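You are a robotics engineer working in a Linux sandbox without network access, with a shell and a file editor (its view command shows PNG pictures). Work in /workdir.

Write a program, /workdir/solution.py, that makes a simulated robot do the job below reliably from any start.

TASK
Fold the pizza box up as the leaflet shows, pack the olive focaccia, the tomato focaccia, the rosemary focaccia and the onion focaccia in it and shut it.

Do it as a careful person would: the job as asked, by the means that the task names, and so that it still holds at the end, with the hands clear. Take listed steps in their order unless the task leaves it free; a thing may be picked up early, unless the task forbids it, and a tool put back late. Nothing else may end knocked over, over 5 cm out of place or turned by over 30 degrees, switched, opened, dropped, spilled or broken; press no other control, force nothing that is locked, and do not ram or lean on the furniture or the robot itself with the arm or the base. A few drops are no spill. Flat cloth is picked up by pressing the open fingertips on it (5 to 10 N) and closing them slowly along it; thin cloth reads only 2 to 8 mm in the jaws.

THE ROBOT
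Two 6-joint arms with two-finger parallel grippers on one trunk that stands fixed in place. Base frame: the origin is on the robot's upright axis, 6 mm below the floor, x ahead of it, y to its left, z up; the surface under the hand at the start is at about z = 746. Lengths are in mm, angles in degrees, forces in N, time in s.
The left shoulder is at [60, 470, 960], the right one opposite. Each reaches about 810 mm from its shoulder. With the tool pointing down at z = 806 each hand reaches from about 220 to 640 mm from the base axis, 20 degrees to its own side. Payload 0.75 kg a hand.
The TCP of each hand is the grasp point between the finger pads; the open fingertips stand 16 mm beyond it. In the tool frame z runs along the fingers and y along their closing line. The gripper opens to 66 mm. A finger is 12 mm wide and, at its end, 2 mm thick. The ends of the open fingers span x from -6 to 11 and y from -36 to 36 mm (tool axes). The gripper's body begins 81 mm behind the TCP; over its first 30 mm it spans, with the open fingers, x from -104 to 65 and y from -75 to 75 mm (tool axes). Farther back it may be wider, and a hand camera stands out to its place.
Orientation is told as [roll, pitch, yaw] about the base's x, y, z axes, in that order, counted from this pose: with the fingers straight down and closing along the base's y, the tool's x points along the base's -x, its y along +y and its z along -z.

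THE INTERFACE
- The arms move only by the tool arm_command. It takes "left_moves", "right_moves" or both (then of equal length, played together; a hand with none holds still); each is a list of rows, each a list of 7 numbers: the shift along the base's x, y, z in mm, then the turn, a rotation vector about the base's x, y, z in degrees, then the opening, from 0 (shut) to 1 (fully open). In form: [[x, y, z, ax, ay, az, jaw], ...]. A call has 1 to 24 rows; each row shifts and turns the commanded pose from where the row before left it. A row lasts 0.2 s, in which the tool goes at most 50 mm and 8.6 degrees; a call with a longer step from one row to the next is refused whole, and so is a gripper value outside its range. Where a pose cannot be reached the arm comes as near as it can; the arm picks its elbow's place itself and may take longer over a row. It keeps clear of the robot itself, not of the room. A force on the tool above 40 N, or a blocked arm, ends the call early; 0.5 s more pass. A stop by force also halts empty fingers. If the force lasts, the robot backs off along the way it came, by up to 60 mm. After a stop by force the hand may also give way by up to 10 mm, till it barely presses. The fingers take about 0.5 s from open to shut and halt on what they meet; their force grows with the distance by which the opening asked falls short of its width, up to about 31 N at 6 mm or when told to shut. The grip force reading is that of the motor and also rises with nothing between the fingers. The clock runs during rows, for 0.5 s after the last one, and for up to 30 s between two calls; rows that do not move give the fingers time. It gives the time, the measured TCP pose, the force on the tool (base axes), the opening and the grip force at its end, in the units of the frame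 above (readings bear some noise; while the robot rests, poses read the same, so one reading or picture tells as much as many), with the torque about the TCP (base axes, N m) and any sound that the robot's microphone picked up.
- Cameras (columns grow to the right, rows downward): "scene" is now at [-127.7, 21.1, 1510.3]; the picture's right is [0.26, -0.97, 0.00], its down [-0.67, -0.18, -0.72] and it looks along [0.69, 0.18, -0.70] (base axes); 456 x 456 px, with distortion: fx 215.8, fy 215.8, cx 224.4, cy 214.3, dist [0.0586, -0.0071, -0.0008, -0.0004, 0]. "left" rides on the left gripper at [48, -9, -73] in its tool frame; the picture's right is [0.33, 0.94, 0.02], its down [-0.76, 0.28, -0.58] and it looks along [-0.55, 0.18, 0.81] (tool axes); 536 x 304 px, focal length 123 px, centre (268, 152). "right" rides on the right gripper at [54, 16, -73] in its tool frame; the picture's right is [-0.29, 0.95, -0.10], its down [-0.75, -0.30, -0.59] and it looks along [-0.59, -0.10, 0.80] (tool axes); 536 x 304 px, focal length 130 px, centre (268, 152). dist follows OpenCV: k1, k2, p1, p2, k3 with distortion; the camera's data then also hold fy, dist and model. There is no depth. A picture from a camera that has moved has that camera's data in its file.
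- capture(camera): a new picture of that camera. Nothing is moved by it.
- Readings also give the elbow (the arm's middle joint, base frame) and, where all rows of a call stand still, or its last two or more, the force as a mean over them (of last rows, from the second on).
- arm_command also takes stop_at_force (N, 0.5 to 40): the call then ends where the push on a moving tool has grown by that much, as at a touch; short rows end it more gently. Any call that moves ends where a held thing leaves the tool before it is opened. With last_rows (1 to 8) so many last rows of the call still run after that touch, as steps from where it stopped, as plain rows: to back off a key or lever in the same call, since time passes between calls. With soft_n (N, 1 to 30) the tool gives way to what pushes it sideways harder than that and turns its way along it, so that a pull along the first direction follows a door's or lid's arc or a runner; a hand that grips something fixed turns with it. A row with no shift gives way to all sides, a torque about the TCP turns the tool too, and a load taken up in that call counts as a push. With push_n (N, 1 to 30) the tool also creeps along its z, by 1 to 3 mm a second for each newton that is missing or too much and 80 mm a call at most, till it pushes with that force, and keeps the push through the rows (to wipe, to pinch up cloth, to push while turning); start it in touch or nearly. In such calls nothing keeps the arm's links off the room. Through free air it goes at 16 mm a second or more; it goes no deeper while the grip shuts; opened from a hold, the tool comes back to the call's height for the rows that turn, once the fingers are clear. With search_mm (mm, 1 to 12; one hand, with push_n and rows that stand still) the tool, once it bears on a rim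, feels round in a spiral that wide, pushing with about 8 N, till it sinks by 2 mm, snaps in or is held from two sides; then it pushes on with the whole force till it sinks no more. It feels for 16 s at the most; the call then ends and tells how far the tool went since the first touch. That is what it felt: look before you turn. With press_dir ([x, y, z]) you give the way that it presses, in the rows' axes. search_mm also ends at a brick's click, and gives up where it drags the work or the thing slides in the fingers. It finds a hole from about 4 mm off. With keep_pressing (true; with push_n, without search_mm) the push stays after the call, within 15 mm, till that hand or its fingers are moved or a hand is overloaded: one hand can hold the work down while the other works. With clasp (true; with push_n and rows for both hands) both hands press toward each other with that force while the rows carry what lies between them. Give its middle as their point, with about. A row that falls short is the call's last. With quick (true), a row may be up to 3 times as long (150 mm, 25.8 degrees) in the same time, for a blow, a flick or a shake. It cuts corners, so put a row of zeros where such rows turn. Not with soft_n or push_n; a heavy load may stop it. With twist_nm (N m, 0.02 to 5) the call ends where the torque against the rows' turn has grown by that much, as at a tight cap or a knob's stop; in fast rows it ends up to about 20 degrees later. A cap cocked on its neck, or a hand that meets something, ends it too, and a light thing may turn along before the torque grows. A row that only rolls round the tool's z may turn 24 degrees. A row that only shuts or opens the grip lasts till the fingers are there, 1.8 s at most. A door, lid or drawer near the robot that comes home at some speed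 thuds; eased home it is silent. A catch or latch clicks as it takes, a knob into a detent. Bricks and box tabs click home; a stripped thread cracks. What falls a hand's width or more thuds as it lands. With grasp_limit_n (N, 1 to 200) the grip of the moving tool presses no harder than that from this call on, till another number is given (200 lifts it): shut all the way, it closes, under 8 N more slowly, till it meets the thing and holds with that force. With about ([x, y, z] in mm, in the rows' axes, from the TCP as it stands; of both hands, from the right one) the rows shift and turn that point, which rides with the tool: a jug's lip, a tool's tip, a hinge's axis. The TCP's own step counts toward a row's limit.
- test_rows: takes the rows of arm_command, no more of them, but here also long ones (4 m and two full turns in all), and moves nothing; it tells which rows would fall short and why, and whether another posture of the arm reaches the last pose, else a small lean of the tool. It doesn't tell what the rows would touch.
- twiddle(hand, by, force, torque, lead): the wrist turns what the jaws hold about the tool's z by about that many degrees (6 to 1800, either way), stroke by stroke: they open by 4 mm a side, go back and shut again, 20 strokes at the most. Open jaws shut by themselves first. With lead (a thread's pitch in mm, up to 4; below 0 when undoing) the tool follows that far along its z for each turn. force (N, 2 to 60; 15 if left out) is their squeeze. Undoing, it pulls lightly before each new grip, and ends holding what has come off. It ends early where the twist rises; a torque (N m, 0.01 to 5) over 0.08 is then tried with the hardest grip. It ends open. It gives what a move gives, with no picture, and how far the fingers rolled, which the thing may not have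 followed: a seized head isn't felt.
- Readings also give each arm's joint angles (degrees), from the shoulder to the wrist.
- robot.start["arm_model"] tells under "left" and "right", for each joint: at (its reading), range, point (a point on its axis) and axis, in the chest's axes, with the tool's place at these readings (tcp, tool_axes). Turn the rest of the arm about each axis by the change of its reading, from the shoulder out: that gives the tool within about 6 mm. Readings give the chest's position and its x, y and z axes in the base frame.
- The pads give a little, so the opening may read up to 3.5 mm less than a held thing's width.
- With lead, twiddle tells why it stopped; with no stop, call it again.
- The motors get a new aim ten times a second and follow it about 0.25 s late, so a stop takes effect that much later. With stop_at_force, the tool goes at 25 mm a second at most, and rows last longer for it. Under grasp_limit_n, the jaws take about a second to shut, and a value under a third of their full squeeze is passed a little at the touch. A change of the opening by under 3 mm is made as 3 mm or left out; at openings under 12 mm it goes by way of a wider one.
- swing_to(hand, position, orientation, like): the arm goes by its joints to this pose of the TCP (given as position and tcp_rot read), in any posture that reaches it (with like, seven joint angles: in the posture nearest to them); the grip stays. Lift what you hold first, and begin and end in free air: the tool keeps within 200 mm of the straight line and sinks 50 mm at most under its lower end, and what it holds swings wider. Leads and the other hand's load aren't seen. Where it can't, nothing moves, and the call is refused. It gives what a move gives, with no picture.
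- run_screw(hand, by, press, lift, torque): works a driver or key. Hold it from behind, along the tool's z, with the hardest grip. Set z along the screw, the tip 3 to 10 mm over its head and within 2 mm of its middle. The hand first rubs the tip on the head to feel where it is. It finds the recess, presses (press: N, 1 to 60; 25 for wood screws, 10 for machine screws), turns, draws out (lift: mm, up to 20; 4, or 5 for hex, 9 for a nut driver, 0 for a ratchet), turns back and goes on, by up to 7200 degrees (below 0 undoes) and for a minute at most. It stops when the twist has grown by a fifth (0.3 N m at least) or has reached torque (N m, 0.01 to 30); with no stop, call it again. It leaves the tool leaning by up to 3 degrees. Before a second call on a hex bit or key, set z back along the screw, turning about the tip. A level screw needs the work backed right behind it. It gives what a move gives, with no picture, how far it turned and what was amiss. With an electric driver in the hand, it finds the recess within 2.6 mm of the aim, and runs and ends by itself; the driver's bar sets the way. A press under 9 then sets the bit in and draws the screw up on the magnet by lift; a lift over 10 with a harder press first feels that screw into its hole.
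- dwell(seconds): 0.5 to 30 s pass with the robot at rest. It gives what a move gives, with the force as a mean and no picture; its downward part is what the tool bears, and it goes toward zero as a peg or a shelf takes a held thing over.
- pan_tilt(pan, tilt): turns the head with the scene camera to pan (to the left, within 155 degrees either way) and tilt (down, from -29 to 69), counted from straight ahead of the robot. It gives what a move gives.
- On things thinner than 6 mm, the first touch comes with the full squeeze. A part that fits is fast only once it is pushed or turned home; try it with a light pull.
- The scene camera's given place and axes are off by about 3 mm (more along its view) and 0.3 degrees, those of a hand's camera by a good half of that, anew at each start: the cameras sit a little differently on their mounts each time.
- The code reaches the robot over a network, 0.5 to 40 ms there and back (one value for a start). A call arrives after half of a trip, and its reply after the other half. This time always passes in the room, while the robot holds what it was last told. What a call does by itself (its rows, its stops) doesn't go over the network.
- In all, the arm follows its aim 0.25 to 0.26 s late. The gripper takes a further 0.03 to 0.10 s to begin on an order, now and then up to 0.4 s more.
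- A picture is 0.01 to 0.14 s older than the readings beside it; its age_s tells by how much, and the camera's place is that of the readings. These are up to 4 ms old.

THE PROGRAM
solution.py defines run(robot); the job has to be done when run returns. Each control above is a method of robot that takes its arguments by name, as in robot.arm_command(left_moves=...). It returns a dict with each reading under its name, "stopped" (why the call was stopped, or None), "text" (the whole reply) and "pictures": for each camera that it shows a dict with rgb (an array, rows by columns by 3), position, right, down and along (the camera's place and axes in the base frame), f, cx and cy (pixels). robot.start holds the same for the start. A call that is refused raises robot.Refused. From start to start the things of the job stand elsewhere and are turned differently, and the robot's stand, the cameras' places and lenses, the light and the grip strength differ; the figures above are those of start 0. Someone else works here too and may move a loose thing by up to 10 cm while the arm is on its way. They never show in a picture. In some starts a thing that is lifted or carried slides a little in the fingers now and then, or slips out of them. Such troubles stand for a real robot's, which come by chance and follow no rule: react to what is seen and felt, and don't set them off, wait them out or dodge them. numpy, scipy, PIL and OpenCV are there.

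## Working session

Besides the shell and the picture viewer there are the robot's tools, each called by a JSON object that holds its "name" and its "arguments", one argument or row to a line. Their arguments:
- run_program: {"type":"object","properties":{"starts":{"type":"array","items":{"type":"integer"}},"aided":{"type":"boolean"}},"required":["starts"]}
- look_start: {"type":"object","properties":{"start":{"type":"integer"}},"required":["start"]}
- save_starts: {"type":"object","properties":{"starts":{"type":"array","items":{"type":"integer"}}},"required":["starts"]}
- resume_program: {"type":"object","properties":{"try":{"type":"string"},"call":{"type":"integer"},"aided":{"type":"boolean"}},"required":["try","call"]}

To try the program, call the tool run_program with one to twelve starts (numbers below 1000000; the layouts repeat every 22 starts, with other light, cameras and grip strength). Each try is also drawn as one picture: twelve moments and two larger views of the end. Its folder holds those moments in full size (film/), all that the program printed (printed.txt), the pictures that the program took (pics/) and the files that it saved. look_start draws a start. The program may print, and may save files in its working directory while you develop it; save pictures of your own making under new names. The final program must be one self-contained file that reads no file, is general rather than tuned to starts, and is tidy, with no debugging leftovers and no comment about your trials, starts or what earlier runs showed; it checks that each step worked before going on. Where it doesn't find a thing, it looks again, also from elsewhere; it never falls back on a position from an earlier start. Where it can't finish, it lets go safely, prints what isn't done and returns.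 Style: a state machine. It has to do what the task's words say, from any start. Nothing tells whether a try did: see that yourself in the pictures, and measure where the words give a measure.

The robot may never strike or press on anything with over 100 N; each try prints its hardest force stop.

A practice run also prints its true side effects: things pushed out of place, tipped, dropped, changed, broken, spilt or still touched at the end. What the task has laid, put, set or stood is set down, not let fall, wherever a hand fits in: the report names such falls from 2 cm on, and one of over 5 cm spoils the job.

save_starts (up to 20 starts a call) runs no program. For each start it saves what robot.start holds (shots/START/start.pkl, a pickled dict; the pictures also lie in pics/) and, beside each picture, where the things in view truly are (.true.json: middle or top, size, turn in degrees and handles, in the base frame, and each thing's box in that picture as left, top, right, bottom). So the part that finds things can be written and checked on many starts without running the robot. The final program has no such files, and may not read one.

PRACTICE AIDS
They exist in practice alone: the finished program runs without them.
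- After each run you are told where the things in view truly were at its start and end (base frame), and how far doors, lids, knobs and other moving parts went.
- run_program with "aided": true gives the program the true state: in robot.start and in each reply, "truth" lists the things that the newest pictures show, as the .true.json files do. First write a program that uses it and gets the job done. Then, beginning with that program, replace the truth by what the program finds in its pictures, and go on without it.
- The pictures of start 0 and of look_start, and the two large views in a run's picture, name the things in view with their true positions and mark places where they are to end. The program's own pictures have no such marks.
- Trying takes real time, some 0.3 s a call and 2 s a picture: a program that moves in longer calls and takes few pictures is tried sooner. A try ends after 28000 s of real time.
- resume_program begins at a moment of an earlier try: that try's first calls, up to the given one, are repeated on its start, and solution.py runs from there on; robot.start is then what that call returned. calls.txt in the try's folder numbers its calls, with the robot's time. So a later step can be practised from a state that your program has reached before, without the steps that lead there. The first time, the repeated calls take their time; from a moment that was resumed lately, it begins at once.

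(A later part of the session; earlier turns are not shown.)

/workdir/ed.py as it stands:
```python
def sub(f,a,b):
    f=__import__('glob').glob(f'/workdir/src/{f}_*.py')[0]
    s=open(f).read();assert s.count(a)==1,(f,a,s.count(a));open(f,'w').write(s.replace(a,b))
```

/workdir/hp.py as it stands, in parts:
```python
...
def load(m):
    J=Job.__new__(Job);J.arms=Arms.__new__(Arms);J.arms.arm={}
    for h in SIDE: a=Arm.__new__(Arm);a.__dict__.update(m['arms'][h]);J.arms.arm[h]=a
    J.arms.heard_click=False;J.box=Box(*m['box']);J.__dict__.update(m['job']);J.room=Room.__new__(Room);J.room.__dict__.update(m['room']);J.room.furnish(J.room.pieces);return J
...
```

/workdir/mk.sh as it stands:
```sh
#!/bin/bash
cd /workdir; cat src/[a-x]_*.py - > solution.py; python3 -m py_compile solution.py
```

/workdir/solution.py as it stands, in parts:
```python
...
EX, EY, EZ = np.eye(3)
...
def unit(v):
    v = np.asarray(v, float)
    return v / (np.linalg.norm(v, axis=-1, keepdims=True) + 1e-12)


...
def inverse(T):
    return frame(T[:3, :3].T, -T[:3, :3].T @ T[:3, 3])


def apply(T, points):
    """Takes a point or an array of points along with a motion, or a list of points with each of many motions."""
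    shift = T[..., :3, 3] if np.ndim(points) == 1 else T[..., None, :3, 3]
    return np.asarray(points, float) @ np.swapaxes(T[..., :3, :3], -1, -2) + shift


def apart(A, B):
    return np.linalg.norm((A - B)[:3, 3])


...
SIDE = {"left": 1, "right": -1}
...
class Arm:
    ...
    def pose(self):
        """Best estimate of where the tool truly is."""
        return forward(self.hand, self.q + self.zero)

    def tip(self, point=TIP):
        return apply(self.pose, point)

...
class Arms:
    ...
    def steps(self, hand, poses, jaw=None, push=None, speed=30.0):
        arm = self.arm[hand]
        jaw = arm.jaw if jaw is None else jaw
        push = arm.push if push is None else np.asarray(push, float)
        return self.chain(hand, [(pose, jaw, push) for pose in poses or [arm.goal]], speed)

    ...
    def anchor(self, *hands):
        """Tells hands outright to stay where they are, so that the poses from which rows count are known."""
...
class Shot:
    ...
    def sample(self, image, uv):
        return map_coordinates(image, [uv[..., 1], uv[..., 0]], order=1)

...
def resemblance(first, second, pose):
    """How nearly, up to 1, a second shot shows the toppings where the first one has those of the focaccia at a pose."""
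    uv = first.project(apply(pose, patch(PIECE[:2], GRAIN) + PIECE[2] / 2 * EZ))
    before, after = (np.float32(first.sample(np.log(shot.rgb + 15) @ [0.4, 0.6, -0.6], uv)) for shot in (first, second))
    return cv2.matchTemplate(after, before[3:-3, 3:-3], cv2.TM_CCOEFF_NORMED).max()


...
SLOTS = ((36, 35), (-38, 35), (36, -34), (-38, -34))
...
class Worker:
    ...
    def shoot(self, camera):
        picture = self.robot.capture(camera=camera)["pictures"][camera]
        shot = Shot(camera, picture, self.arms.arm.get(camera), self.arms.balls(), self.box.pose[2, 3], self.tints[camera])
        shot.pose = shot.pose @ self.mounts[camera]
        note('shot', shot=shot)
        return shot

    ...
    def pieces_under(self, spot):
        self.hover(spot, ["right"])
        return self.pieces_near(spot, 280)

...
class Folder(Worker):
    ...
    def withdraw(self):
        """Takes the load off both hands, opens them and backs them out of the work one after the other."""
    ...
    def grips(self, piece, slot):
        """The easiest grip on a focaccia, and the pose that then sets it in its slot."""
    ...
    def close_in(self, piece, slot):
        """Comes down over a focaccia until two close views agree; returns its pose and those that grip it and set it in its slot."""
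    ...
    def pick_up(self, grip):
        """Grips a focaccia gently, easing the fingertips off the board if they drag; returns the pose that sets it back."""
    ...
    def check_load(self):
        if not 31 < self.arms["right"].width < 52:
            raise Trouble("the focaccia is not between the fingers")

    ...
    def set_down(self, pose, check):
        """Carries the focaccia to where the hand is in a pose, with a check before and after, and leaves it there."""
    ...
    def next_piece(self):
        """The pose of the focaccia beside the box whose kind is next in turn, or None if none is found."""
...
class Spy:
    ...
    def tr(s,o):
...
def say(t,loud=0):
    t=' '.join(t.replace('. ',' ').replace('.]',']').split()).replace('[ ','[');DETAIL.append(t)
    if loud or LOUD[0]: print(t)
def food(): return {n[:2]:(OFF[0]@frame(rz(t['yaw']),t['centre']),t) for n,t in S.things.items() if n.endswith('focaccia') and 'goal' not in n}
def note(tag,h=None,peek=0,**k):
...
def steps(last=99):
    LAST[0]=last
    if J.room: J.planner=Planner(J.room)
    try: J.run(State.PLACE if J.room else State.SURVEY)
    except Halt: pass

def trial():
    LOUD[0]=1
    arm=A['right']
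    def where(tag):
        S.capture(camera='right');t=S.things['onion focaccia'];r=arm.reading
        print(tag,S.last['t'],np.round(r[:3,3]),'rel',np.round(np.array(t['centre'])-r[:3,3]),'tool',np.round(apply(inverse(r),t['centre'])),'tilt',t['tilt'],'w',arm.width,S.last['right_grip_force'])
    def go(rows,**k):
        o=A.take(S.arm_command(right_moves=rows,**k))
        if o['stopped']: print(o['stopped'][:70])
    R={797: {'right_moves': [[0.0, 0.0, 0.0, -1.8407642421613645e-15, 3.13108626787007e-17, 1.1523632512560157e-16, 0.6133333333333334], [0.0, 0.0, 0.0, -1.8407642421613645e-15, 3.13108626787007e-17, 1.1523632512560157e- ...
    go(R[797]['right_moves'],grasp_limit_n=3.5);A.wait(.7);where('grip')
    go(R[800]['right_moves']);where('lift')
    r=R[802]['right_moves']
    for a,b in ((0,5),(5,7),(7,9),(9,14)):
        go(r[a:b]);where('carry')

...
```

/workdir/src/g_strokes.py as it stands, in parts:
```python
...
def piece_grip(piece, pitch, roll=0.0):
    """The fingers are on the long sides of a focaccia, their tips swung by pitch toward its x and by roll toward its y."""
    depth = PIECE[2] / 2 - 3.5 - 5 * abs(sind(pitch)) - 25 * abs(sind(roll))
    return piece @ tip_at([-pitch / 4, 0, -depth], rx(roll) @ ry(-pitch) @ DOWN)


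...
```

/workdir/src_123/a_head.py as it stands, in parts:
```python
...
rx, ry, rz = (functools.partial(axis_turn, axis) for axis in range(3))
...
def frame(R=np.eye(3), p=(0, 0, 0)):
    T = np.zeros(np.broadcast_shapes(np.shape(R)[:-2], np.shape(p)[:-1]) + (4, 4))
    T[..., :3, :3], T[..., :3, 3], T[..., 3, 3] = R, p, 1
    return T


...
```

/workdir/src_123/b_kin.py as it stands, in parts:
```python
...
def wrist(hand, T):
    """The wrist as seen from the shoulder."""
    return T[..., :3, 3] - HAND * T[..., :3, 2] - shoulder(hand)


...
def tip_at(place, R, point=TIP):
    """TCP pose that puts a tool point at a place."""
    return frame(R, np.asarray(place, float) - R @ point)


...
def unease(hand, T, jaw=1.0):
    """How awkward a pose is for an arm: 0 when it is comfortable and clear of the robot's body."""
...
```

{"name": "resume_program", "arguments": {
  "try": "127_start157",
  "call": 797,
  "aided": true
}}

```text
start 157: the program ran to its end; ended at 1583 s after 13 calls; force stops 0; side effects: onion focaccia is still touched; picture: runs/129_start157/film.png
truly, at the start (base frame, mm): pizza box middle [389.0, 184.0, 736.0], turned 8.0 degrees; olive focaccia middle [522.0, -178.0, 756.0], turned 122.0 degrees; pizza box inside top [388.0, 185.0, 738.0], turned 8.0 degrees; tomato focaccia middle [595.0, -137.0, 756.0], turned 152.0 degrees; rosemary focaccia middle [455.0, -140.0, 756.0], turned -134.0 degrees; onion focaccia middle [523.0, -84.0, 756.0], turned 88.0 degrees; pizza box front wall middle [404.0, 79.0, 736.0], turned to -0.0 degrees (shut 90.0, open 0.0); pizza box left front ear middle [280.0, 59.0, 736.0], turned to -0.0 degrees (shut 90.0, open 0.0); pizza box left side middle [264.0, 165.0, 736.0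], turned to 0.0 degrees (shut 90.0, open 0.0); pizza box wall top middle [408.0, 52.0, 736.0], turned to -0.0 degrees (shut 90.0, open 0.0); pizza box inner wall middle [412.0, 25.0, 736.0], turned to -0.0 degrees (shut 90.0, open 0.0); pizza box back wall middle [374.0, 288.0, 736.0], turned to -0.0 degrees (shut 90.0, open 0.0); pizza box left back ear middle [249.0, 270.0, 736.0], turned to 0.0 degrees (shut 90.0, open 0.0); pizza box right front ear middle [528.0, 95.0, 736.0], turned to -0.0 degrees (shut 90.0, open 0.0); pizza box right side middle [513.0, 202.0, 736.0], turned to 0.0 degrees (shut 90.0, open 0.0); serving board middle [517.0, -133.0, 741.0], turned -134.0 degrees
truly, at the end (base frame, mm): pizza box middle [333.0, 40.0, 736.0], turned -6.0 degrees; olive focaccia middle [374.0, 80.0, 748.0], turned -97.0 degrees; pizza box inside top [333.0, 42.0, 738.0], turned -6.0 degrees; tomato focaccia middle [299.0, 95.0, 748.0], turned -97.0 degrees; rosemary focaccia middle [365.0, 12.0, 748.0], turned -97.0 degrees; onion focaccia middle [287.0, 17.0, 817.0], turned 84.0 degrees; pizza box wall top middle [325.0, -38.0, 785.0], turned to 85.3 degrees (shut 90.0, open 0.0); pizza box inner wall middle [325.0, -34.0, 761.0], turned to 93.8 degrees (shut 90.0, open 0.0); pizza box front wall middle [324.0, -41.0, 760.0], turned to 89.4 degrees (shut 90.0, open 0.0); pizza box left side middle [232.0, 51.0, 760.0], turned to 89.0 degrees (shut 90.0, open 0.0); pizza box left lid wing middle [259.0, 231.0, 817.0], turned to 100.3 degrees (shut 90.0, open 0.0); pizza box left back ear middle [267.0, 128.0, 761.0], turned to 84.4 degrees (shut 90.0, open 0.0); pizza box lid flap middle [359.0, 290.0, 858.0], turned to 69.8 degrees (shut 90.0, open 0.0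); pizza box right side middle [434.0, 30.0, 760.0], turned to 89.0 degrees (shut 90.0, open 0.0); pizza box back wall middle [344.0, 142.0, 749.0], turned to 30.8 degrees (shut 90.0, open 0.0); pizza box lid middle [353.0, 228.0, 800.0], turned to -0.1 degrees (shut 90.0, open 0.0)
truly, parts that move: pizza box front wall turns from 90 (shut) to 0 (open) degrees: -0 at the start, -0 to 89.4 on the way, 89.4 at the end; pizza box left front ear turns from 90 (shut) to 0 (open) degrees: -0 at the start, -0 to -0 on the way, -0 at the end; pizza box left side turns from 90 (shut) to 0 (open) degrees: 0 at the start, 0 to 89 on the way, 89 at the end; pizza box wall top turns from 90 (shut) to 0 (open) degrees: -0 at the start, -0 to 85.3 on the way, 85.3 at the end; pizza box inner wall turns from 90 (shut) to 0 (open) degrees: -0 at the start, -0 to 93.8 on the way, 93.8 at the end; pizza box back wall turns from 90 (shut) to 0 (open) degrees: -0 at the start, -0 to 30.8 on the way, 30.8 at the end; pizza box left back ear turns from 90 (shut) to 0 (open) degrees: 0 at the start, 0 to 84.4 on the way, 84.4 at the end; pizza box right front ear turns from 90 (shut) to 0 (open) degrees: -0 at the start, -0 to -0 on the way, -0 at the end
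grip 1575.9 [ 523. -107.  776.] rel [ -1.  23. -20.] tool [-14.   4.  27.] tilt 0 w 42.2 3.3
lift 1577.8 [ 524. -108.  850.] rel [ -0.  24. -19.] tool [-14.   3.  27.] tilt 0 w 42.2 3.3
carry 1579.9 [ 414. -102.  872.] rel [  0.  17. -31.] tool [-6.  1. 35.] tilt 26 w 40.8 1.9
carry 1580.8 [366. -80. 870.] rel [  0.  17. -31.] tool [-7.  1. 35.] tilt 26 w 41.1 2.7
carry 1581.7 [324. -43. 870.] rel [  0.  17. -32.] tool [-7.  1. 36.] tilt 27 w 41.1 2.7
carry 1583.2 [287.   0. 850.] rel [ -0.  16. -33.] tool [-7.  1. 36.] tilt 28 w 41.1 2.6
```

View /workdir/pics/m.png

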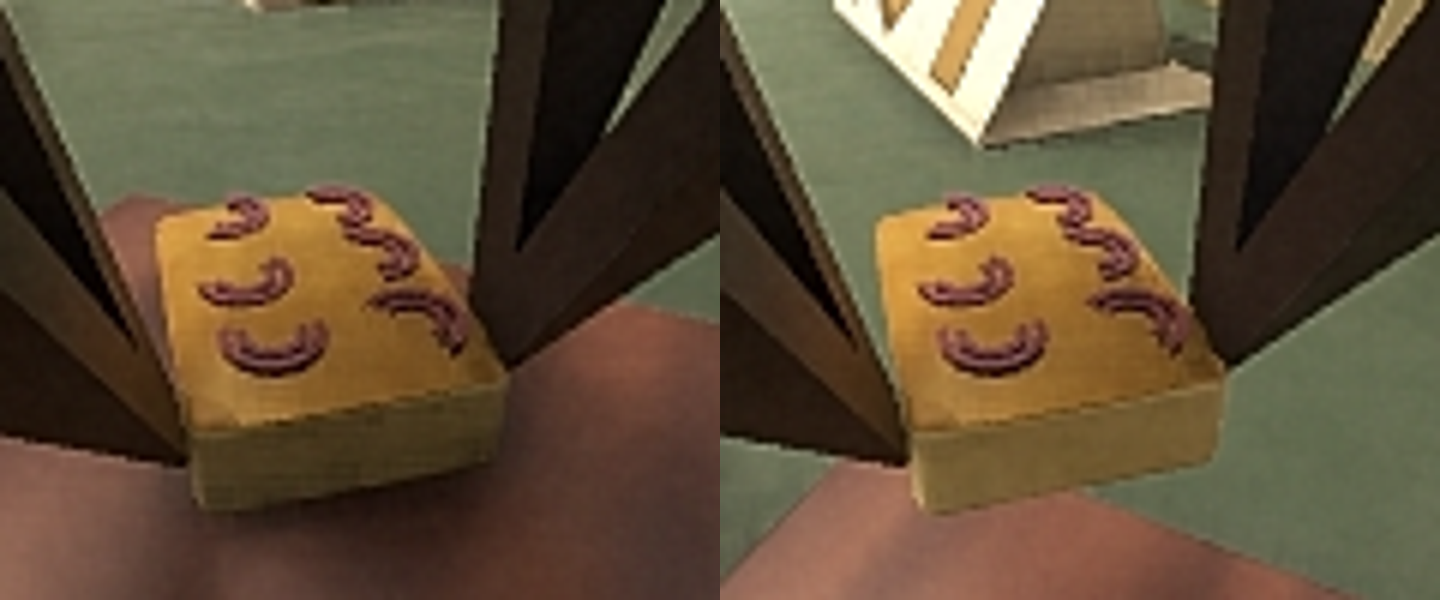

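```bash
cd /workdir && for d in src_065 src_066 src_069 src_079 src_081 src_084 src_090 src_104; do echo $d; grep -h "def piece_grip" -A4 $d/*.py | grep -v '"""' | grep -v '^$'; done; grep -h "GRASP" -B1 runs/104_start12[1-4]/detail.txt | cut -c1-110 | head -50
```

```text
src_065
src_066
src_069
def piece_grip(piece, pitch, roll=0.0):
    depth = PIECE[2] / 2 - 3.5 - 5 * abs(sind(pitch)) - 25 * abs(sind(roll))
    return piece @ tip_at([depth * sind(pitch), 0, -depth], rx(roll) @ ry(-pitch) @ DOWN)
src_079
def piece_grip(piece, pitch, roll=0.0):
    depth = PIECE[2] / 2 - 3.5 - 5 * abs(sind(pitch)) - 25 * abs(sind(roll))
    return piece @ tip_at([depth * sind(pitch), 0, -depth], rx(roll) @ ry(-pitch) @ DOWN)
src_081
def piece_grip(piece, pitch, roll=0.0):
    depth = PIECE[2] / 2 - 3.5 - 5 * abs(sind(pitch)) - 25 * abs(sind(roll))
    return piece @ tip_at([depth * sind(pitch), 0, -depth], rx(roll) @ ry(-pitch) @ DOWN)
src_084
def piece_grip(piece, pitch, roll=0.0):
    depth = PIECE[2] / 2 - 3.5 - 5 * abs(sind(pitch)) - 25 * abs(sind(roll))
    return piece @ tip_at([-pitch / 4, 0, -depth], rx(roll) @ ry(-pitch) @ DOWN)
src_090
def piece_grip(piece, pitch, roll=0.0):
    depth = PIECE[2] / 2 - 3.5 - 5 * abs(sind(pitch)) - 25 * abs(sind(roll))
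    return piece @ tip_at([-pitch / 4, 0, -depth], rx(roll) @ ry(-pitch) @ DOWN)
src_104
def piece_grip(piece, pitch, roll=0.0):
    depth = PIECE[2] / 2 - 3.5 - 5 * abs(sind(pitch)) - 25 * abs(sind(roll))
    return piece @ tip_at([-pitch / 4, 0, -depth], rx(roll) @ ry(-pitch) @ DOWN)
#517 piece ol err[-3 3 -0] 2 moved=1.5 [403 9]y-2
#524 GRASP r[-89 -302 15] off[-3 -3 -2] F[1 1 0] w38 [403 9]y-2
--
#546 piece to err[-5 -1 -0] 0 moved=2.0 [403 9]y-2
#553 GRASP r[-15 -231 16] off[-2 -1 0] F[-0 -0 1] w38 [403 9]y-2
--
#575 piece ro err[-4 3 -0] 3 moved=3.2 [403 9]y-2
#580 GRASP r[11 -364 16] off[3 1 1] F[-2 -1 1] w40 [403 9]y-2
--
#596 piece on err[-0 -2 -0] 2 moved=2.2 [403 9]y-2
#600 GRASP r[43 -308 13] off[-0 -1 -2] F[1 -0 4] w38 [403 9]y-2
--
#544 piece ol err[-2 1 -1] 1 moved=0.7 [390 -2]y-1
#549 GRASP r[-8 -205 15] off[0 -1 -1] F[0 0 1] w38 [390 -2]y-1
--
#568 piece to err[-3 0 -1] -1 moved=0.4 [390 -2]y-1
#573 GRASP r[19 -303 13] off[-1 -3 -2] F[-0 -0 0] w38 [390 -2]y-1
--
#590 piece ro err[-2 -1 -1] 3 moved=0.5 [390 -2]y-1
#594 GRASP r[114 -316 15] off[1 -2 -0] F[-0 -0 3] w38 [390 -2]y-1
--
#610 piece on err[1 -0 -1] 1 moved=0.3 [390 -2]y-1
#614 GRASP r[106 -197 13] off[-1 -1 -1] F[-1 -1 1] w38 [390 -2]y-1
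--
#677 piece ol err[3 1 -1] -1 moved=2.0 [379 29]y-4
#683 GRASP r[168 -128 16] off[-1 1 0] F[-0 -0 4] w42 [379 29]y-4
--
#701 piece to err[2 0 -1] -0 moved=0.7 [379 28]y-4
#708 GRASP r[187 -215 17] off[1 0 1] F[-3 -2 2] w40 [379 28]y-4
--
#724 piece ro err[4 -1 -1] 2 moved=1.1 [379 28]y-4
#728 GRASP r[104 -243 15] off[3 -3 -1] F[0 -0 2] w41 [379 28]y-4
--
#743 piece on err[-5 -0 -1] 1 moved=1.0 [379 28]y-4
#747 GRASP r[67 -149 14] off[1 -0 -0] F[1 1 2] w41 [379 28]y-4
--
#553 piece ol err[-2 1 1] 0 moved=1.6 [389 18]y-1
#557 GRASP r[69 -383 15] off[-2 0 -1] F[0 -1 4] w41 [389 18]y-1
--
#578 piece to err[2 -1 1] -1 moved=2.5 [390 18]y-1
#584 GRASP r[-19 -305 13] off[-1 -1 -2] F[1 0 2] w42 [390 18]y-1
--
#602 piece ro err[4 2 1] 1 moved=1.1 [390 18]y-1
#608 GRASP r[-19 -389 14] off[-2 -2 -1] F[0 0 3] w42 [390 18]y-1
--
#627 piece on err[2 -2 1] -0 moved=1.4 [390 18]y-1
#635 GRASP r[104 -264 15] off[3 2 1] F[1 1 0] w42 [390 18]y-1
--
#661 piece on err[1 -3 1] -0 moved=1.6 [390 18]y-1
#665 GRASP r[103 -262 14] off[0 0 -0] F[1 1 2] w41 [390 18]y-1
```

```bash
cd /workdir && python3 - <<'E'
import re,glob,numpy as np
rows=[]
for f in sorted(glob.glob('runs/0[789]*/detail.txt')+glob.glob('runs/10*/detail.txt')):
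    st={}
    for l in open(f):
        m=re.search(r'grips pitch=(-?\d+) lean=(-?\d+)',l)
        if m: st.update(p=int(m[1]),l=int(m[2]))
        m=re.search(r'piece (\w\w) err',l)
        if m: st['n']=m[1]
        m=re.search(r'SET r\[(\S+) (\S+) (\S+)\]',l)
        if m: st['s']=np.array(m.groups(),float)
        if 'PACKED' in l and 's' in st and 'p' in st:
            m=re.search(st['n']+r'\[(\S+) (\S+) (\S+)\]',l)
            if m: rows.append((int(f[5:8]),st['p'],st['l'],*(np.array(m.groups(),float)-st['s'])))
            st={}
R=np.array(rows);np.set_printoptions(precision=1,suppress=True)
for new in (0,1):
  for p in range(-15,26,5):
    r=R[(R[:,1]==p)&((R[:,0]>=84)==new)]
    if len(r): print(new,p,len(r),'lean',r[:,2].mean().round(),'piece-tip',r[:,3:].mean(0),r[:,3:].std(0),r[:,4].min(),r[:,4].max())
E
```

```text
Traceback (most recent call last):
  File "<stdin>", line 13, in <module>
KeyError: 'n'
```

```bash
cd /workdir && cat > gs.py <<'E'
import re,glob,numpy as np,sys
rows=[]
for f in sorted(sum([glob.glob(f'runs/{p}*/detail.txt') for p in sys.argv[1:]],[])):
    st={}
    for l in open(f):
        m=re.search(r'grips pitch=(-?\d+) lean=(-?\d+)',l)
        if m: st.update(p=int(m[1]),l=int(m[2]))
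        m=re.search(r'piece (\w\w) err',l)
        if m: st['n']=m[1]
        m=re.search(r'SET r\[(\S+) (\S+) (\S+)\]',l)
        if m: st['s']=np.array(m.groups(),float)
        if 'PACKED' in l and len(st)==4:
            m=re.search(st['n']+r'\[(\S+) (\S+) (\S+)\]',l)
            if m: rows.append((int(f[5:8]),st['p'],st['l'],*(np.array(m.groups(),float)-st['s'])))
            st={}
R=np.array(rows);np.set_printoptions(precision=1,suppress=True)
for p in range(-15,26,5):
    r=R[(R[:,1]==p)]
    if len(r): print(p,len(r),'lean',r[:,2].mean().round(),'piece-tip',r[:,3:].mean(0),r[:,3:].std(0),r[:,4].min(),r[:,4].max())
E
python3 gs.py 07 080 081 082 083; echo; python3 gs.py 084 085 09 101 104
```

```text
0 4 lean 0.0 piece-tip [-0.8  3.   7.5] [1.3 1.2 0.5] 1.0 4.0
5 7 lean 5.0 piece-tip [0.  4.1 6.4] [1.1 0.6 1.2] 3.0 5.0
10 6 lean 11.0 piece-tip [0.2 5.2 6. ] [1.5 2.2 0.6] 2.0 8.0
15 22 lean 16.0 piece-tip [0.2 7.4 5. ] [1.2 2.7 1.3] 1.0 12.0
20 6 lean 19.0 piece-tip [-1.2  7.   4.7] [1.6 2.8 1.1] 4.0 11.0
25 30 lean 27.0 piece-tip [0.  9.5 4.1] [1.3 2.8 1.5] 6.0 19.0Traceback (most recent call last):
  File "/workdir/gs.py", line 18, in <module>
    r=R[(R[:,1]==p)]
         ~^^^^^
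IndexError: too many indices for array: array is 1-dimensional, but 2 were indexed
```

```bash
cd /workdir && grep -A12 -m1 "PACKED" runs/104_start121/detail.txt | cut -c1-170; grep -c "pitch / 4" runs/0[78]*/solution.py | awk -F'[/_:]' '{print $2,$NF}' | uniq | tr '\n' ';'; grep -c "SET r" runs/0[78]*/detail.txt | grep -v ":0" | tr '\n' ' '
```

```text
#508 PACKED 0/0 0 [403 9]y-2 front=89 inner=94
#512 hues [[-4, 14, 18], [-24, 2, 14], [6, 13, 11], [-87, 14, 18]] [403 9]y-2
#512 grips pitch=25 lean=27 cost=9.2 [403 9]y-2
#514 piece ol err[-2 3 -0] 2 moved=4.6 [403 9]y-2
#517 piece ol err[-3 3 -0] 2 moved=1.5 [403 9]y-2
#524 GRASP r[-89 -302 15] off[-3 -3 -2] F[1 1 0] w38 [403 9]y-2
#532 SET r[35 29 8] off[-1 1 1] F[-2 -3 1] w38 [403 9]y-2
#536 PACKED 1/1 0 ol[33 38 11]-1 [403 9]y-2
#540 hues [[-24, 3, 15], [3, 12, 11], [-82, 14, 16]] [403 9]y-2
#540 grips pitch=20 lean=21 cost=2.2 [403 9]y-2
#542 piece to err[-3 -2 -0] 0 moved=1.1 [403 9]y-2
#546 piece to err[-5 -1 -0] 0 moved=2.0 [403 9]y-2
#553 GRASP r[-15 -231 16] off[-2 -1 0] F[-0 -0 1] w38 [403 9]y-2
070 0;071 0;072 0;073 0;074 0;075 0;076 0;077 0;078 0;079 0;080 0;081 0;082 0;083 1;084 1;085 1;086 1;087 1;088 1;089 1;runs/079_start20/detail.txt:4 runs/081_start2/detail.txt:4 runs/082_start22/detail.txt:3 runs/082_start23/detail.txt:4 runs/083_start44/detail.txt:3 runs/083_start47/detail.txt:3 runs/083_start49/detail.txt:3 runs/083_start51/detail.txt:2 runs/083_start59/detail.txt:4 runs/084_start28/detail.txt:4 runs/084_start31/detail.txt:4 runs/084_start36/detail.txt:4 runs/084_start43/detail.txt:3 runs/085_start30/detail.txt:4 runs/085_start33/detail.txt:4 runs/085_start34/detail.txt:4 runs/085_start66/detail.txt:4 
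```

```bash
cd /workdir && for r in 081_start2 082_start22 082_start23; do echo $r; grep -E "SET r|GRASP|PACKED|grips|TROUBLE" runs/$r/detail.txt | tail -17 | cut -c1-150; done; diff <(grep -v RESUME= runs/082_start22/solution.py) <(grep -v RESUME= runs/083_start44/solution.py) | grep -iE -B1 -A1 "pitch|piece|slot" | cut -c1-190 | head -60
```

```text
081_start2
#448 PACKED to[37 40 12]1 [381 14]y-3
#450 grips pitch=25 lean=27 cost=10.8 [381 14]y-4
#452 grips pitch=25 lean=27 cost=10.7 [381 14]y-4
#458 GRASP r[217 -264 20] off[-1 -0 -1] F[-0 -0 3] w44 [381 14]y-4
#465 SET r[-38 41 7] off[-1 -0 -0] F[2 4 1] w43 [381 14]y-3 nbe=89
#469 PACKED ol[-37 43 12]1 to[37 40 12]1 [381 14]y-3
#471 grips pitch=20 lean=15 cost=20.4 [381 15]y-4
#473 grips pitch=20 lean=15 cost=18.9 [381 15]y-4
#481 GRASP r[246 -192 21] off[-1 1 0] F[4 2 0] w45 [381 15]y-4
#487 SET r[38 -30 8] off[1 1 0] F[0 1 0] w43 [381 14]y-3
#491 PACKED ol[-37 43 12]1 to[37 40 12]1 on[38 -28 12]-0 [381 14]y-3
#493 grips pitch=25 lean=15 cost=24.3 [381 15]y-4
#495 grips pitch=5 lean=5 cost=0.5 [381 15]y-4
#498 grips pitch=5 lean=5 cost=0.5 [381 14]y-3
#505 GRASP r[136 -212 13] off[-1 -1 -2] F[-1 -1 2] w43 [381 14]y-3
#509 SET r[-37 -32 5] off[0 -1 -0] F[1 -1 1] w43 [381 14]y-3
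#513 PACKED ol[-37 43 12]1 to[37 40 12]1 ro[-35 -32 12]1 on[38 -28 12]-0 [381 14]y-3
082_start22
#784 grips pitch=25 lean=27 cost=55.5 [310 116]y-54
#792 GRASP r[257 9 16] off[-1 0 -0] F[-1 0 5] w38 [310 116]y-54
#802 SET r[7 -39 6] off[44 -80 -2] F[-4 5 2] w38 [302 85]y-54 back=28 lid=-1
#808 PACKED ol[209 -108 22]-49 to[59 13 12]-1 ro[8 -53 12]11 on[300 -100 22]13 [302 80]y-54
#812 grips pitch=15 lean=15 cost=5.0 [302 80]y-54
#816 grips pitch=25 lean=15 cost=12.8 [302 80]y-54
#818 grips pitch=25 lean=15 cost=12.8 [302 80]y-54
#829 GRASP r[59 14 14] off[0 -1 -3] F[-1 3 2] w39 [302 80]y-54
#836 SET r[34 -25 19] off[-3 5 10] F[1 -3 18] w38 [303 82]y-54
#842 PACKED ol[209 -108 22]-49 to[41 -42 22]10t34 ro[8 -63 11]10 on[300 -100 22]13 [302 83]y-55
#846 grips pitch=15 lean=15 cost=56.5 [302 83]y-55
#849 TROUBLE a focaccia is no longer where it was [302 83]y-55
#874 grips pitch=25 lean=27 cost=22.9 [316 118]y-52
#876 grips pitch=25 lean=27 cost=18.3 [316 118]y-52
#878 grips pitch=25 lean=27 cost=18.3 [316 118]y-52
#887 GRASP r[15 -15 21] off[-6 1 5] F[-2 2 9] w31 [324 117]y-52
#887 TROUBLE the fingers did not close on a focaccia [324 117]y-52
082_start23
#545 grips pitch=25 lean=27 cost=6.1 [322 54]y-12
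#547 grips pitch=25 lean=27 cost=3.9 [322 54]y-12
#555 GRASP r[297 -169 16] off[0 -0 -0] F[-0 -0 1] w37 [322 54]y-12
#563 SET r[-37 41 7] off[-0 0 -1] F[-1 -4 1] w38 [322 54]y-12 nbe=90
#568 PACKED ol[37 43 13]-1 ro[-36 44 13]0 [322 54]y-12
#570 grips pitch=25 lean=15 cost=10.4 [322 54]y-12
#572 grips pitch=15 lean=15 cost=1.5 [322 54]y-12
#574 grips pitch=15 lean=15 cost=1.5 [322 54]y-12
#583 GRASP r[159 -135 14] off[0 -1 -1] F[1 1 2] w40 [322 54]y-12
#590 SET r[36 -32 4] off[-1 -1 -2] F[-1 -0 -1] w40 [322 54]y-12
#594 PACKED ol[37 43 13]-1 ro[-36 44 13]0 on[35 -34 13]-1 [322 54]y-12
#597 grips pitch=25 lean=15 cost=10.1 [322 54]y-12
#601 grips pitch=10 lean=10 cost=1.0 [322 54]y-12
#603 grips pitch=10 lean=10 cost=1.0 [322 54]y-12
#610 GRASP r[183 -222 13] off[-3 0 -1] F[-0 -0 2] w38 [322 54]y-12
#616 SET r[-37 -32 6] off[0 -1 0] F[0 0 0] w38 [322 54]y-12
#620 PACKED ol[37 43 13]-1 to[-38 -33 13]0 ro[-36 44 13]0 on[35 -34 13]-1 [322 54]y-12
< GRIP_LEANS = (12, 18, 24, 6)
< SLOTS = ((37, 39), (-37, 39), (37, -32), (-37, -32))
---
--
> ROLL_LEANS = ((12, 10), (12, 3), (24, 17), (24, 10), (24, 3), (12, -4))
> SLOTS = ((36, 36), (-38, 36), (36, -32), (-38, -32))
833c835
< def side_grip(box, end, along, pitch):
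---
> def side_grip(box, end, along, pitch, lean):
835c837
<     return box.pose @ tip_at([104 * end, along, 24], rx(pitch) @ attitude(90, 6, 90 + 90 * end))
---
>     return box.pose @ tip_at([(102 + lean / 3) * end, along, 24], rx(pitch) @ attitude(90, lean, 90 + 90 * end))
863c865
--
932c934
<     return piece @ tip_at([depth * sind(pitch), 0, -depth], rx(roll) @ ry(-pitch) @ DOWN)
---
>     return piece @ tip_at([-pitch / 4, 0, -depth], rx(roll) @ ry(-pitch) @ DOWN)
954,955c956,957
--
1011c1014
<         return [("right", 0.8, [[piece_grip(slot_pose(box, slot), pitch)] for pitch in slot_pitches(slot)]) for slot in SLOTS[::2]]
---
>         return [("right", 0.8, [[piece_grip(slot_pose(box, slot), pitch)] for pitch in slot_pitches(slot)]) for slot in SLOTS]
1023a1027,1039
--
>     ends, costs = [1, -1] if number > 1 else [1], []
>     sliding = "left", 0.7, [[side_grip(box, end, 35, pitch, -6)] for end in ends for pitch in (0, -30)]
>     for hand, jaw, ways in reaches(box, step) + [sliding]:
--
<         options = []
<         for hand, (name, end), along, pitch, flip in itertools.product(SIDE, ENDS.items(), (-35, 0, 35), (0, 15, 30), (0, 180)):
<             if box.angle[f"{name} side"] > 60:
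<                 grip = side_grip(box, end, along, -SIDE[hand] * pitch) @ frame(rz(flip))
<                 cost = awkwardness(self.room, hand, np.array([grip, target @ inverse(box.pose) @ grip])).max()
<                 options.append((cost + pitch / 15 + abs(along) / 30 + abs(joints_for(hand, grip)[5]) / 60, hand, grip))
---
--
>         ends = [end for name, end in ENDS.items() if box.angle[f"{name} side"] > 60]
>         for hand, end, along, pitch, lean, flip in itertools.product(SIDE, ends, (-35, 0, 35), (0, 15, 30), (6, -6), (0, 180)):
>             grip = side_grip(box, end, along, -SIDE[hand] * pitch, lean) @ frame(rz(flip))
>             cost = effort(self.room, hand, np.array([grip, *moves @ grip]), 0.7) + cramp(gap(hull(hand, grip)[14:], box.balls()))
>             options.append((cost + pitch / 15 + abs(along) / 30 - lean / 3 + abs(joints_for(hand, grip)[5]) / 60, hand, grip))
1329c1352
```

```bash
cd /workdir && sed 's/^    go(R\[797\]/    go([[0,7,0,0,0,0,.92]]*3+[[0,-3,-1,0,0,0,.92]]);where("centred")\n&/' tr_slip2.txt > tr_slip3.txt && ./mk.sh < tr_slip3.txt && cat state157b.txt >> solution.py
```

```text
(no output)
```

{"name": "resume_program", "arguments": {
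  "try": "127_start157",
  "call": 797,
  "aided": true
}}

```text
start 157: the program ran to its end; ended at 1584 s after 15 calls; force stops 0; side effects: onion focaccia was let fall 3 cm into its place; picture: runs/130_start157/film.png
truly, at the start (base frame, mm): pizza box middle [389.0, 184.0, 736.0], turned 8.0 degrees; olive focaccia middle [522.0, -178.0, 756.0], turned 122.0 degrees; pizza box inside top [388.0, 185.0, 738.0], turned 8.0 degrees; tomato focaccia middle [595.0, -137.0, 756.0], turned 152.0 degrees; rosemary focaccia middle [455.0, -140.0, 756.0], turned -134.0 degrees; onion focaccia middle [523.0, -84.0, 756.0], turned 88.0 degrees; pizza box front wall middle [404.0, 79.0, 736.0], turned to -0.0 degrees (shut 90.0, open 0.0); pizza box left front ear middle [280.0, 59.0, 736.0], turned to -0.0 degrees (shut 90.0, open 0.0); pizza box left side middle [264.0, 165.0, 736.0], turned to 0.0 degrees (shut 90.0, open 0.0); pizza box wall top middle [408.0, 52.0, 736.0], turned to -0.0 degrees (shut 90.0, open 0.0); pizza box inner wall middle [412.0, 25.0, 736.0], turned to -0.0 degrees (shut 90.0, open 0.0); pizza box back wall middle [374.0, 288.0, 736.0], turned to -0.0 degrees (shut 90.0, open 0.0); pizza box left back ear middle [249.0, 270.0, 736.0], turned to 0.0 degrees (shut 90.0, open 0.0); pizza box right front ear middle [528.0, 95.0, 736.0], turned to -0.0 degrees (shut 90.0, open 0.0); pizza box right side middle [513.0, 202.0, 736.0], turned to 0.0 degrees (shut 90.0, open 0.0); serving board middle [517.0, -133.0, 741.0], turned -134.0 degrees
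truly, at the end (base frame, mm): pizza box middle [333.0, 40.0, 736.0], turned -6.0 degrees; olive focaccia middle [374.0, 80.0, 748.0], turned -97.0 degrees; pizza box inside top [333.0, 42.0, 738.0], turned -6.0 degrees; tomato focaccia middle [299.0, 95.0, 748.0], turned -97.0 degrees; rosemary focaccia middle [365.0, 12.0, 748.0], turned -97.0 degrees; onion focaccia middle [527.0, -85.0, 756.0], turned 93.0 degrees; pizza box wall top middle [325.0, -38.0, 785.0], turned to 85.3 degrees (shut 90.0, open 0.0); pizza box left side middle [232.0, 51.0, 760.0], turned to 89.0 degrees (shut 90.0, open 0.0); pizza box inner wall middle [325.0, -34.0, 761.0], turned to 93.8 degrees (shut 90.0, open 0.0); pizza box front wall middle [324.0, -41.0, 760.0], turned to 89.4 degrees (shut 90.0, open 0.0); pizza box left back ear middle [267.0, 128.0, 761.0], turned to 84.4 degrees (shut 90.0, open 0.0); pizza box left lid wing middle [259.0, 231.0, 817.0], turned to 100.3 degrees (shut 90.0, open 0.0); pizza box back wall middle [344.0, 142.0, 749.0], turned to 30.8 degrees (shut 90.0, open 0.0); pizza box lid flap middle [359.0, 290.0, 858.0], turned to 69.8 degrees (shut 90.0, open 0.0); pizza box right side middle [434.0, 30.0, 760.0], turned to 89.0 degrees (shut 90.0, open 0.0); pizza box right back ear middle [416.0, 109.0, 761.0], turned to 91.6 degrees (shut 90.0, open 0.0)
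truly, parts that move: pizza box front wall turns from 90 (shut) to 0 (open) degrees: -0 at the start, -0 to 89.4 on the way, 89.4 at the end; pizza box left front ear turns from 90 (shut) to 0 (open) degrees: -0 at the start, -0 to -0 on the way, -0 at the end; pizza box left side turns from 90 (shut) to 0 (open) degrees: 0 at the start, 0 to 89 on the way, 89 at the end; pizza box wall top turns from 90 (shut) to 0 (open) degrees: -0 at the start, -0 to 85.3 on the way, 85.3 at the end; pizza box inner wall turns from 90 (shut) to 0 (open) degrees: -0 at the start, -0 to 93.8 on the way, 93.8 at the end; pizza box back wall turns from 90 (shut) to 0 (open) degrees: -0 at the start, -0 to 30.8 on the way, 30.8 at the end; pizza box left back ear turns from 90 (shut) to 0 (open) degrees: 0 at the start, 0 to 84.4 on the way, 84.4 at the end; pizza box right front ear turns from 90 (shut) to 0 (open) degrees: -0 at the start, -0 to -0 on the way, -0 at the end
centred 1573.1 [523. -92. 774.] rel [  1.   7. -18.] tool [-0.  0. 19.] tilt 0 w 60.9 0.1
grip 1576.6 [523. -92. 774.] rel [ -1.   7. -18.] tool [-0.  2. 19.] tilt 0 w 42.8 2.0
!! 803 stopped in row 6 (right hand) the held thing left the tool; the commanded pose is now the measured one
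stopped in row 6 (right hand): the held thing left the tool; the comma
lift 1579.5 [527. -90. 839.] rel [ -0.   4. -83.] tool [27.  4. 78.] tilt 0 w 11.6 0.0
carry 1581.0 [414. -86. 845.] rel [113.   1. -89.] tool [  10. -115.   85.] tilt 0 w 0.0 1.3
carry 1581.9 [366. -65. 843.] rel [161. -20. -87.] tool [  14. -167.   76.] tilt 0 w 0.0 2.0
carry 1582.8 [325. -28. 846.] rel [202. -58. -90.] tool [  35. -216.   67.] tilt 0 w 0.0 1.4
carry 1584.3 [286.  16. 823.] rel [ 241. -101.  -67.] tool [  55. -262.   33.] tilt 0 w 0.0 1.1
```

```bash
cd /workdir && python3 - <<'E'
from ed import sub
sub('g','tip_at([-pitch / 4, 0, -depth]','tip_at([2 + pitch / 8, 0, -depth]')
E
ls shots | wc -l; python3 - <<'E'
from lv import *
import json
out={}
for f in glob.glob('/workdir/shots/*/pics/*scene*.true.json'):
    s=int(f.split('/')[3]);T=json.load(open(f));T=T if isinstance(T,list) else T.get('things',T)
    for t in T:
        if t['name'].endswith('focaccia') and 'goal' not in t['name']:
            P=frame(rz(t['yaw']),t['centre'])
            G=np.array([piece_grip(P@frame(rz(e)),p,r) for e in(0,180) for p in range(-15,26,5) for r in (0,6,-6,12,-12)])
            c=np.array([abs(r)/1.5+abs(p)/10 for e in(0,180) for p in range(-15,26,5) for r in (0,6,-6,12,-12)])+unease('right',G)
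            out[s,t['name'][:2]]=(round(c.min()),round(np.linalg.norm(wrist('right',G[c.argmin()]))))
print(len(out),len({s%22 for s,_ in out}),sorted(out.items(),key=lambda x:-x[1][0])[:14])
E
```

```text
24
96 22 [((9, 'ro'), (29, 581)), ((10, 'on'), (29, 579)), ((1, 'ol'), (22, 573)), ((3, 'to'), (17, 554)), ((157, 'to'), (17, 554)), ((9, 'to'), (13, 557)), ((2, 'on'), (12, 535)), ((3, 'on'), (7, 533)), ((13, 'ol'), (7, 548)), ((157, 'on'), (7, 533)), ((2, 'ol'), (6, 540)), ((10, 'to'), (5, 539)), ((3, 'ol'), (4, 524)), ((157, 'ol'), (4, 524))]
```

```bash
cd /workdir && python3 - <<'E'
from ed import sub
sub('g','SLOTS = ((36, 35), (-38, 35), (36, -34), (-38, -34))','SLOTS = ((36, 36), (-38, 36), (36, -33), (-38, -33))')
sub('j','self.room.level + 110','self.room.level + 100')
sub('j','below=22)','below=12)')
sub('e','''        red, warmth, lit = (self.sample(image, uv[:, None] + steps[:, None] * normal[:, None])
                            for image in (self.red, self.warmth, self.lit))
        change = np.clip(warmth[:, :-20] - warmth[:, 20:] - 0.3, 0, 0.3) * (warmth[:, 20:] < 0.55) * (lit[:, :-20] * lit[:, 20:] > 0.9)
''','''        red, warmth, lit, pale = (self.sample(image, uv[:, None] + steps[:, None] * normal[:, None])
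                                  for image in (self.red, self.warmth, self.lit, self.pale))
        table = (warmth < 0.55) * (pale < 0.9) * lit
        change = np.clip(warmth[:, :-20] - warmth[:, 20:] - 0.3, 0, 0.3) * (lit[:, :-20] * table[:, 20:] > 0.9)
''')
sub('x',"    if tag=='foot':","""    if tag=='seat':
        a=J.arms['right'];N,(F,tr)=min(food().items() or [('?',(a.pose,{}))],key=lambda f:apart(f[1][0],a.pose));d=F[:3,3]-a.tip();ahead=unit(np.cross(a.pose[:3,1],EZ))
        t=f"{N} rel{np.array([d@ahead,d[2]])} t{tr.get('tilt')} w{a.width}"
    if tag=='foot':""")
E
cat > tr_stress.txt <<'E'

def trial():
    A.anchor(*SIDE);QUIET[0]=1
    home=None
    for k in range(ROUNDS):
        try:
            inbox=[p.pose for p in J.pieces_under(J.box.pose[:3,3]) if min(np.linalg.norm(apply(inverse(J.box.pose),p.pose[:3,3])[:2]-s) for s in SLOTS[:3])>25]
            piece=inbox[0] if inbox else J.next_piece()
            if piece is None: print('lost');break
            home=piece if home is None else home
            piece,grip,drop=J.close_in(piece,SLOTS[3])
            if inbox: drop=J.grips(home,SLOTS[3])[0]
            J.pick_up(grip);shot=J.shoot('right');note('seat',like=100)
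            def check():
                J.check_load();note('seat',like=int(100*resemblance(shot,J.shoot('right'),piece)))
            J.set_down(drop,check)
        except Trouble as e:
            say(f'{S.n} TR {str(e)[:50]} z={A["right"].tip()[2]-J.room.level:.0f}');J.withdraw()
    print('\n'.join(' | '.join(g.split('\n')) for g in '\n'.join(re.sub(r'\[\d+ -?\d+\]y.*|seat on |; the comm.*','',l) for l in DETAIL if 'seat' in l or ' TR ' in l or '!!' in l).replace('like=100 \n','').split('\n#') ).replace('\n',' ; ').replace('like=',''))
ROUNDS=14
E
./mk.sh < tr_stress.txt && cat state157.txt >> solution.py
```

```text
(no output)
```

{"name": "resume_program", "arguments": {
  "try": "123_start157",
  "call": 783,
  "aided": true
}}

```text
start 157: the program ran to its end; ended at 2106 s after 382 calls; force stops 0; side effects: none; picture: runs/131_start157/film.png
truly, at the start (base frame, mm): pizza box middle [389.0, 184.0, 736.0], turned 8.0 degrees; olive focaccia middle [522.0, -178.0, 756.0], turned 122.0 degrees; pizza box inside top [388.0, 185.0, 738.0], turned 8.0 degrees; tomato focaccia middle [595.0, -137.0, 756.0], turned 152.0 degrees; rosemary focaccia middle [455.0, -140.0, 756.0], turned -134.0 degrees; onion focaccia middle [523.0, -84.0, 756.0], turned 88.0 degrees; pizza box front wall middle [404.0, 79.0, 736.0], turned to -0.0 degrees (shut 90.0, open 0.0); pizza box left front ear middle [280.0, 59.0, 736.0], turned to -0.0 degrees (shut 90.0, open 0.0); pizza box left side middle [264.0, 165.0, 736.0], turned to 0.0 degrees (shut 90.0, open 0.0); pizza box wall top middle [408.0, 52.0, 736.0], turned to -0.0 degrees (shut 90.0, open 0.0); pizza box inner wall middle [412.0, 25.0, 736.0], turned to -0.0 degrees (shut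 90.0, open 0.0); pizza box back wall middle [374.0, 288.0, 736.0], turned to -0.0 degrees (shut 90.0, open 0.0); pizza box left back ear middle [249.0, 270.0, 736.0], turned to 0.0 degrees (shut 90.0, open 0.0); pizza box right front ear middle [528.0, 95.0, 736.0], turned to -0.0 degrees (shut 90.0, open 0.0); pizza box right side middle [513.0, 202.0, 736.0], turned to 0.0 degrees (shut 90.0, open 0.0); serving board middle [517.0, -133.0, 741.0], turned -134.0 degrees
truly, at the end (base frame, mm): pizza box middle [333.0, 40.0, 736.0], turned -6.0 degrees; olive focaccia middle [374.0, 81.0, 748.0], turned -97.0 degrees; pizza box inside top [333.0, 42.0, 738.0], turned -6.0 degrees; tomato focaccia middle [299.0, 95.0, 748.0], turned -97.0 degrees; rosemary focaccia middle [365.0, 12.0, 748.0], turned -97.0 degrees; onion focaccia middle [525.0, -97.0, 756.0], turned 3.0 degrees; serving board middle [517.0, -133.0, 741.0], turned -133.0 degrees; pizza box left lid wing middle [259.0, 231.0, 817.0], turned to 100.3 degrees (shut 90.0, open 0.0); pizza box lid flap middle [359.0, 290.0, 858.0], turned to 69.8 degrees (shut 90.0, open 0.0); pizza box right side middle [434.0, 30.0, 760.0], turned to 89.0 degrees (shut 90.0, open 0.0); pizza box lid middle [353.0, 228.0, 800.0], turned to -0.2 degrees (shut 90.0, open 0.0); pizza box wall top middle [325.0, -38.0, 785.0], turned to 85.3 degrees (shut 90.0, open 0.0); pizza box front wall middle [324.0, -41.0, 760.0], turned to 89.4 degrees (shut 90.0, open 0.0); pizza box inner wall middle [325.0, -34.0, 761.0], turned to 93.8 degrees (shut 90.0, open 0.0); pizza box left back ear middle [267.0, 128.0, 761.0], turned to 84.4 degrees (shut 90.0, open 0.0); pizza box right lid wing middle [446.0, 212.0, 817.0], turned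 to 97.9 degrees (shut 90.0, open 0.0)
truly, parts that move: pizza box front wall turns from 90 (shut) to 0 (open) degrees: -0 at the start, -0 to 89.4 on the way, 89.4 at the end; pizza box left front ear turns from 90 (shut) to 0 (open) degrees: -0 at the start, -0 to -0 on the way, -0 at the end; pizza box left side turns from 90 (shut) to 0 (open) degrees: 0 at the start, 0 to 89 on the way, 89 at the end; pizza box wall top turns from 90 (shut) to 0 (open) degrees: -0 at the start, -0 to 85.3 on the way, 85.3 at the end; pizza box inner wall turns from 90 (shut) to 0 (open) degrees: -0 at the start, -0 to 93.8 on the way, 93.8 at the end; pizza box back wall turns from 90 (shut) to 0 (open) degrees: -0 at the start, -0 to 30.8 on the way, 30.7 at the end; pizza box left back ear turns from 90 (shut) to 0 (open) degrees: 0 at the start, 0 to 84.4 on the way, 84.4 at the end; pizza box right front ear turns from 90 (shut) to 0 (open) degrees: -0 at the start, -0 to -0 on the way, -0 at the end
#802 rel[1 2] t0 w41.8 #804 rel[1 2] t1 w41.8 96  ; 806 rel[1 -1] t7 w41.8 83  ; 829 rel[-2 5] t0 w39.4 #831 rel[-2 5] t0 w39.4 94  ; 833 rel[-3 8] t16 w39.4 86  ; 857 rel[3 5] t0 w39.8 #859 rel[2 6] t0 w39.8 98  ; 861 rel[3 2] t5 w39.8 78  ; 882 rel[-0 7] t0 w40.1 #884 rel[-0 7] t1 w40.1 95  ; 886 rel[-2 9] t17 w40.1 89  ; 911 rel[3 4] t0 w39.8 #913 rel[3 4] t0 w39.4 98  ; 915 rel[3 1] t5 w39.4 80  ; 936 rel[-3 2] t0 w41.1 #938 rel[-3 2] t0 w41.1 95  ; 940 rel[-3 4] t16 w41.1 84  ; 961 rel[2 4] t0 w39.4 #963 rel[2 3] t4 w39.4 81  ; 965 rel[1 -1] t10 w39.4 62  ; 988 rel[-0 6] t0 w39.8 #990 rel[1 6] t0 w39.8 96  ; 992 rel[-1 9] t16 w39.8 88  ; 1019 rel[5 7] t0 w40.5 #1021 rel[5 7] t0 w40.5 98  ; 1023 rel[4 3] t5 w40.5 81  ; 1048 rel[-1 6] t0 w39.4 #1050 rel[-1 6] t0 w39.4 95  ;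 1052 rel[-4 8] t16 w39.4 88  ; 1075 rel[3 2] t0 w39.8 #1077 rel[3 3] t0 w39.8 98  ; 1079 rel[2 -0] t6 w39.8 79  ; 1102 rel[-2 7] t0 w41.1 #1104 rel[-1 7] t0 w41.1 95  ; 1106 rel[-3 10] t16 w41.1 87  ; 1129 rel[-1 1] t0 w40.8 #1131 rel[-2 1] t0 w40.8 97  ; 1133 rel[-2 -2] t6 w40.8 75  ; 1155 rel[-0 5] t0 w41.1 #1157 rel[0 5] t0 w41.1 95  ; 1159 rel[-1 7] t16 w41.1 87 
[]
```

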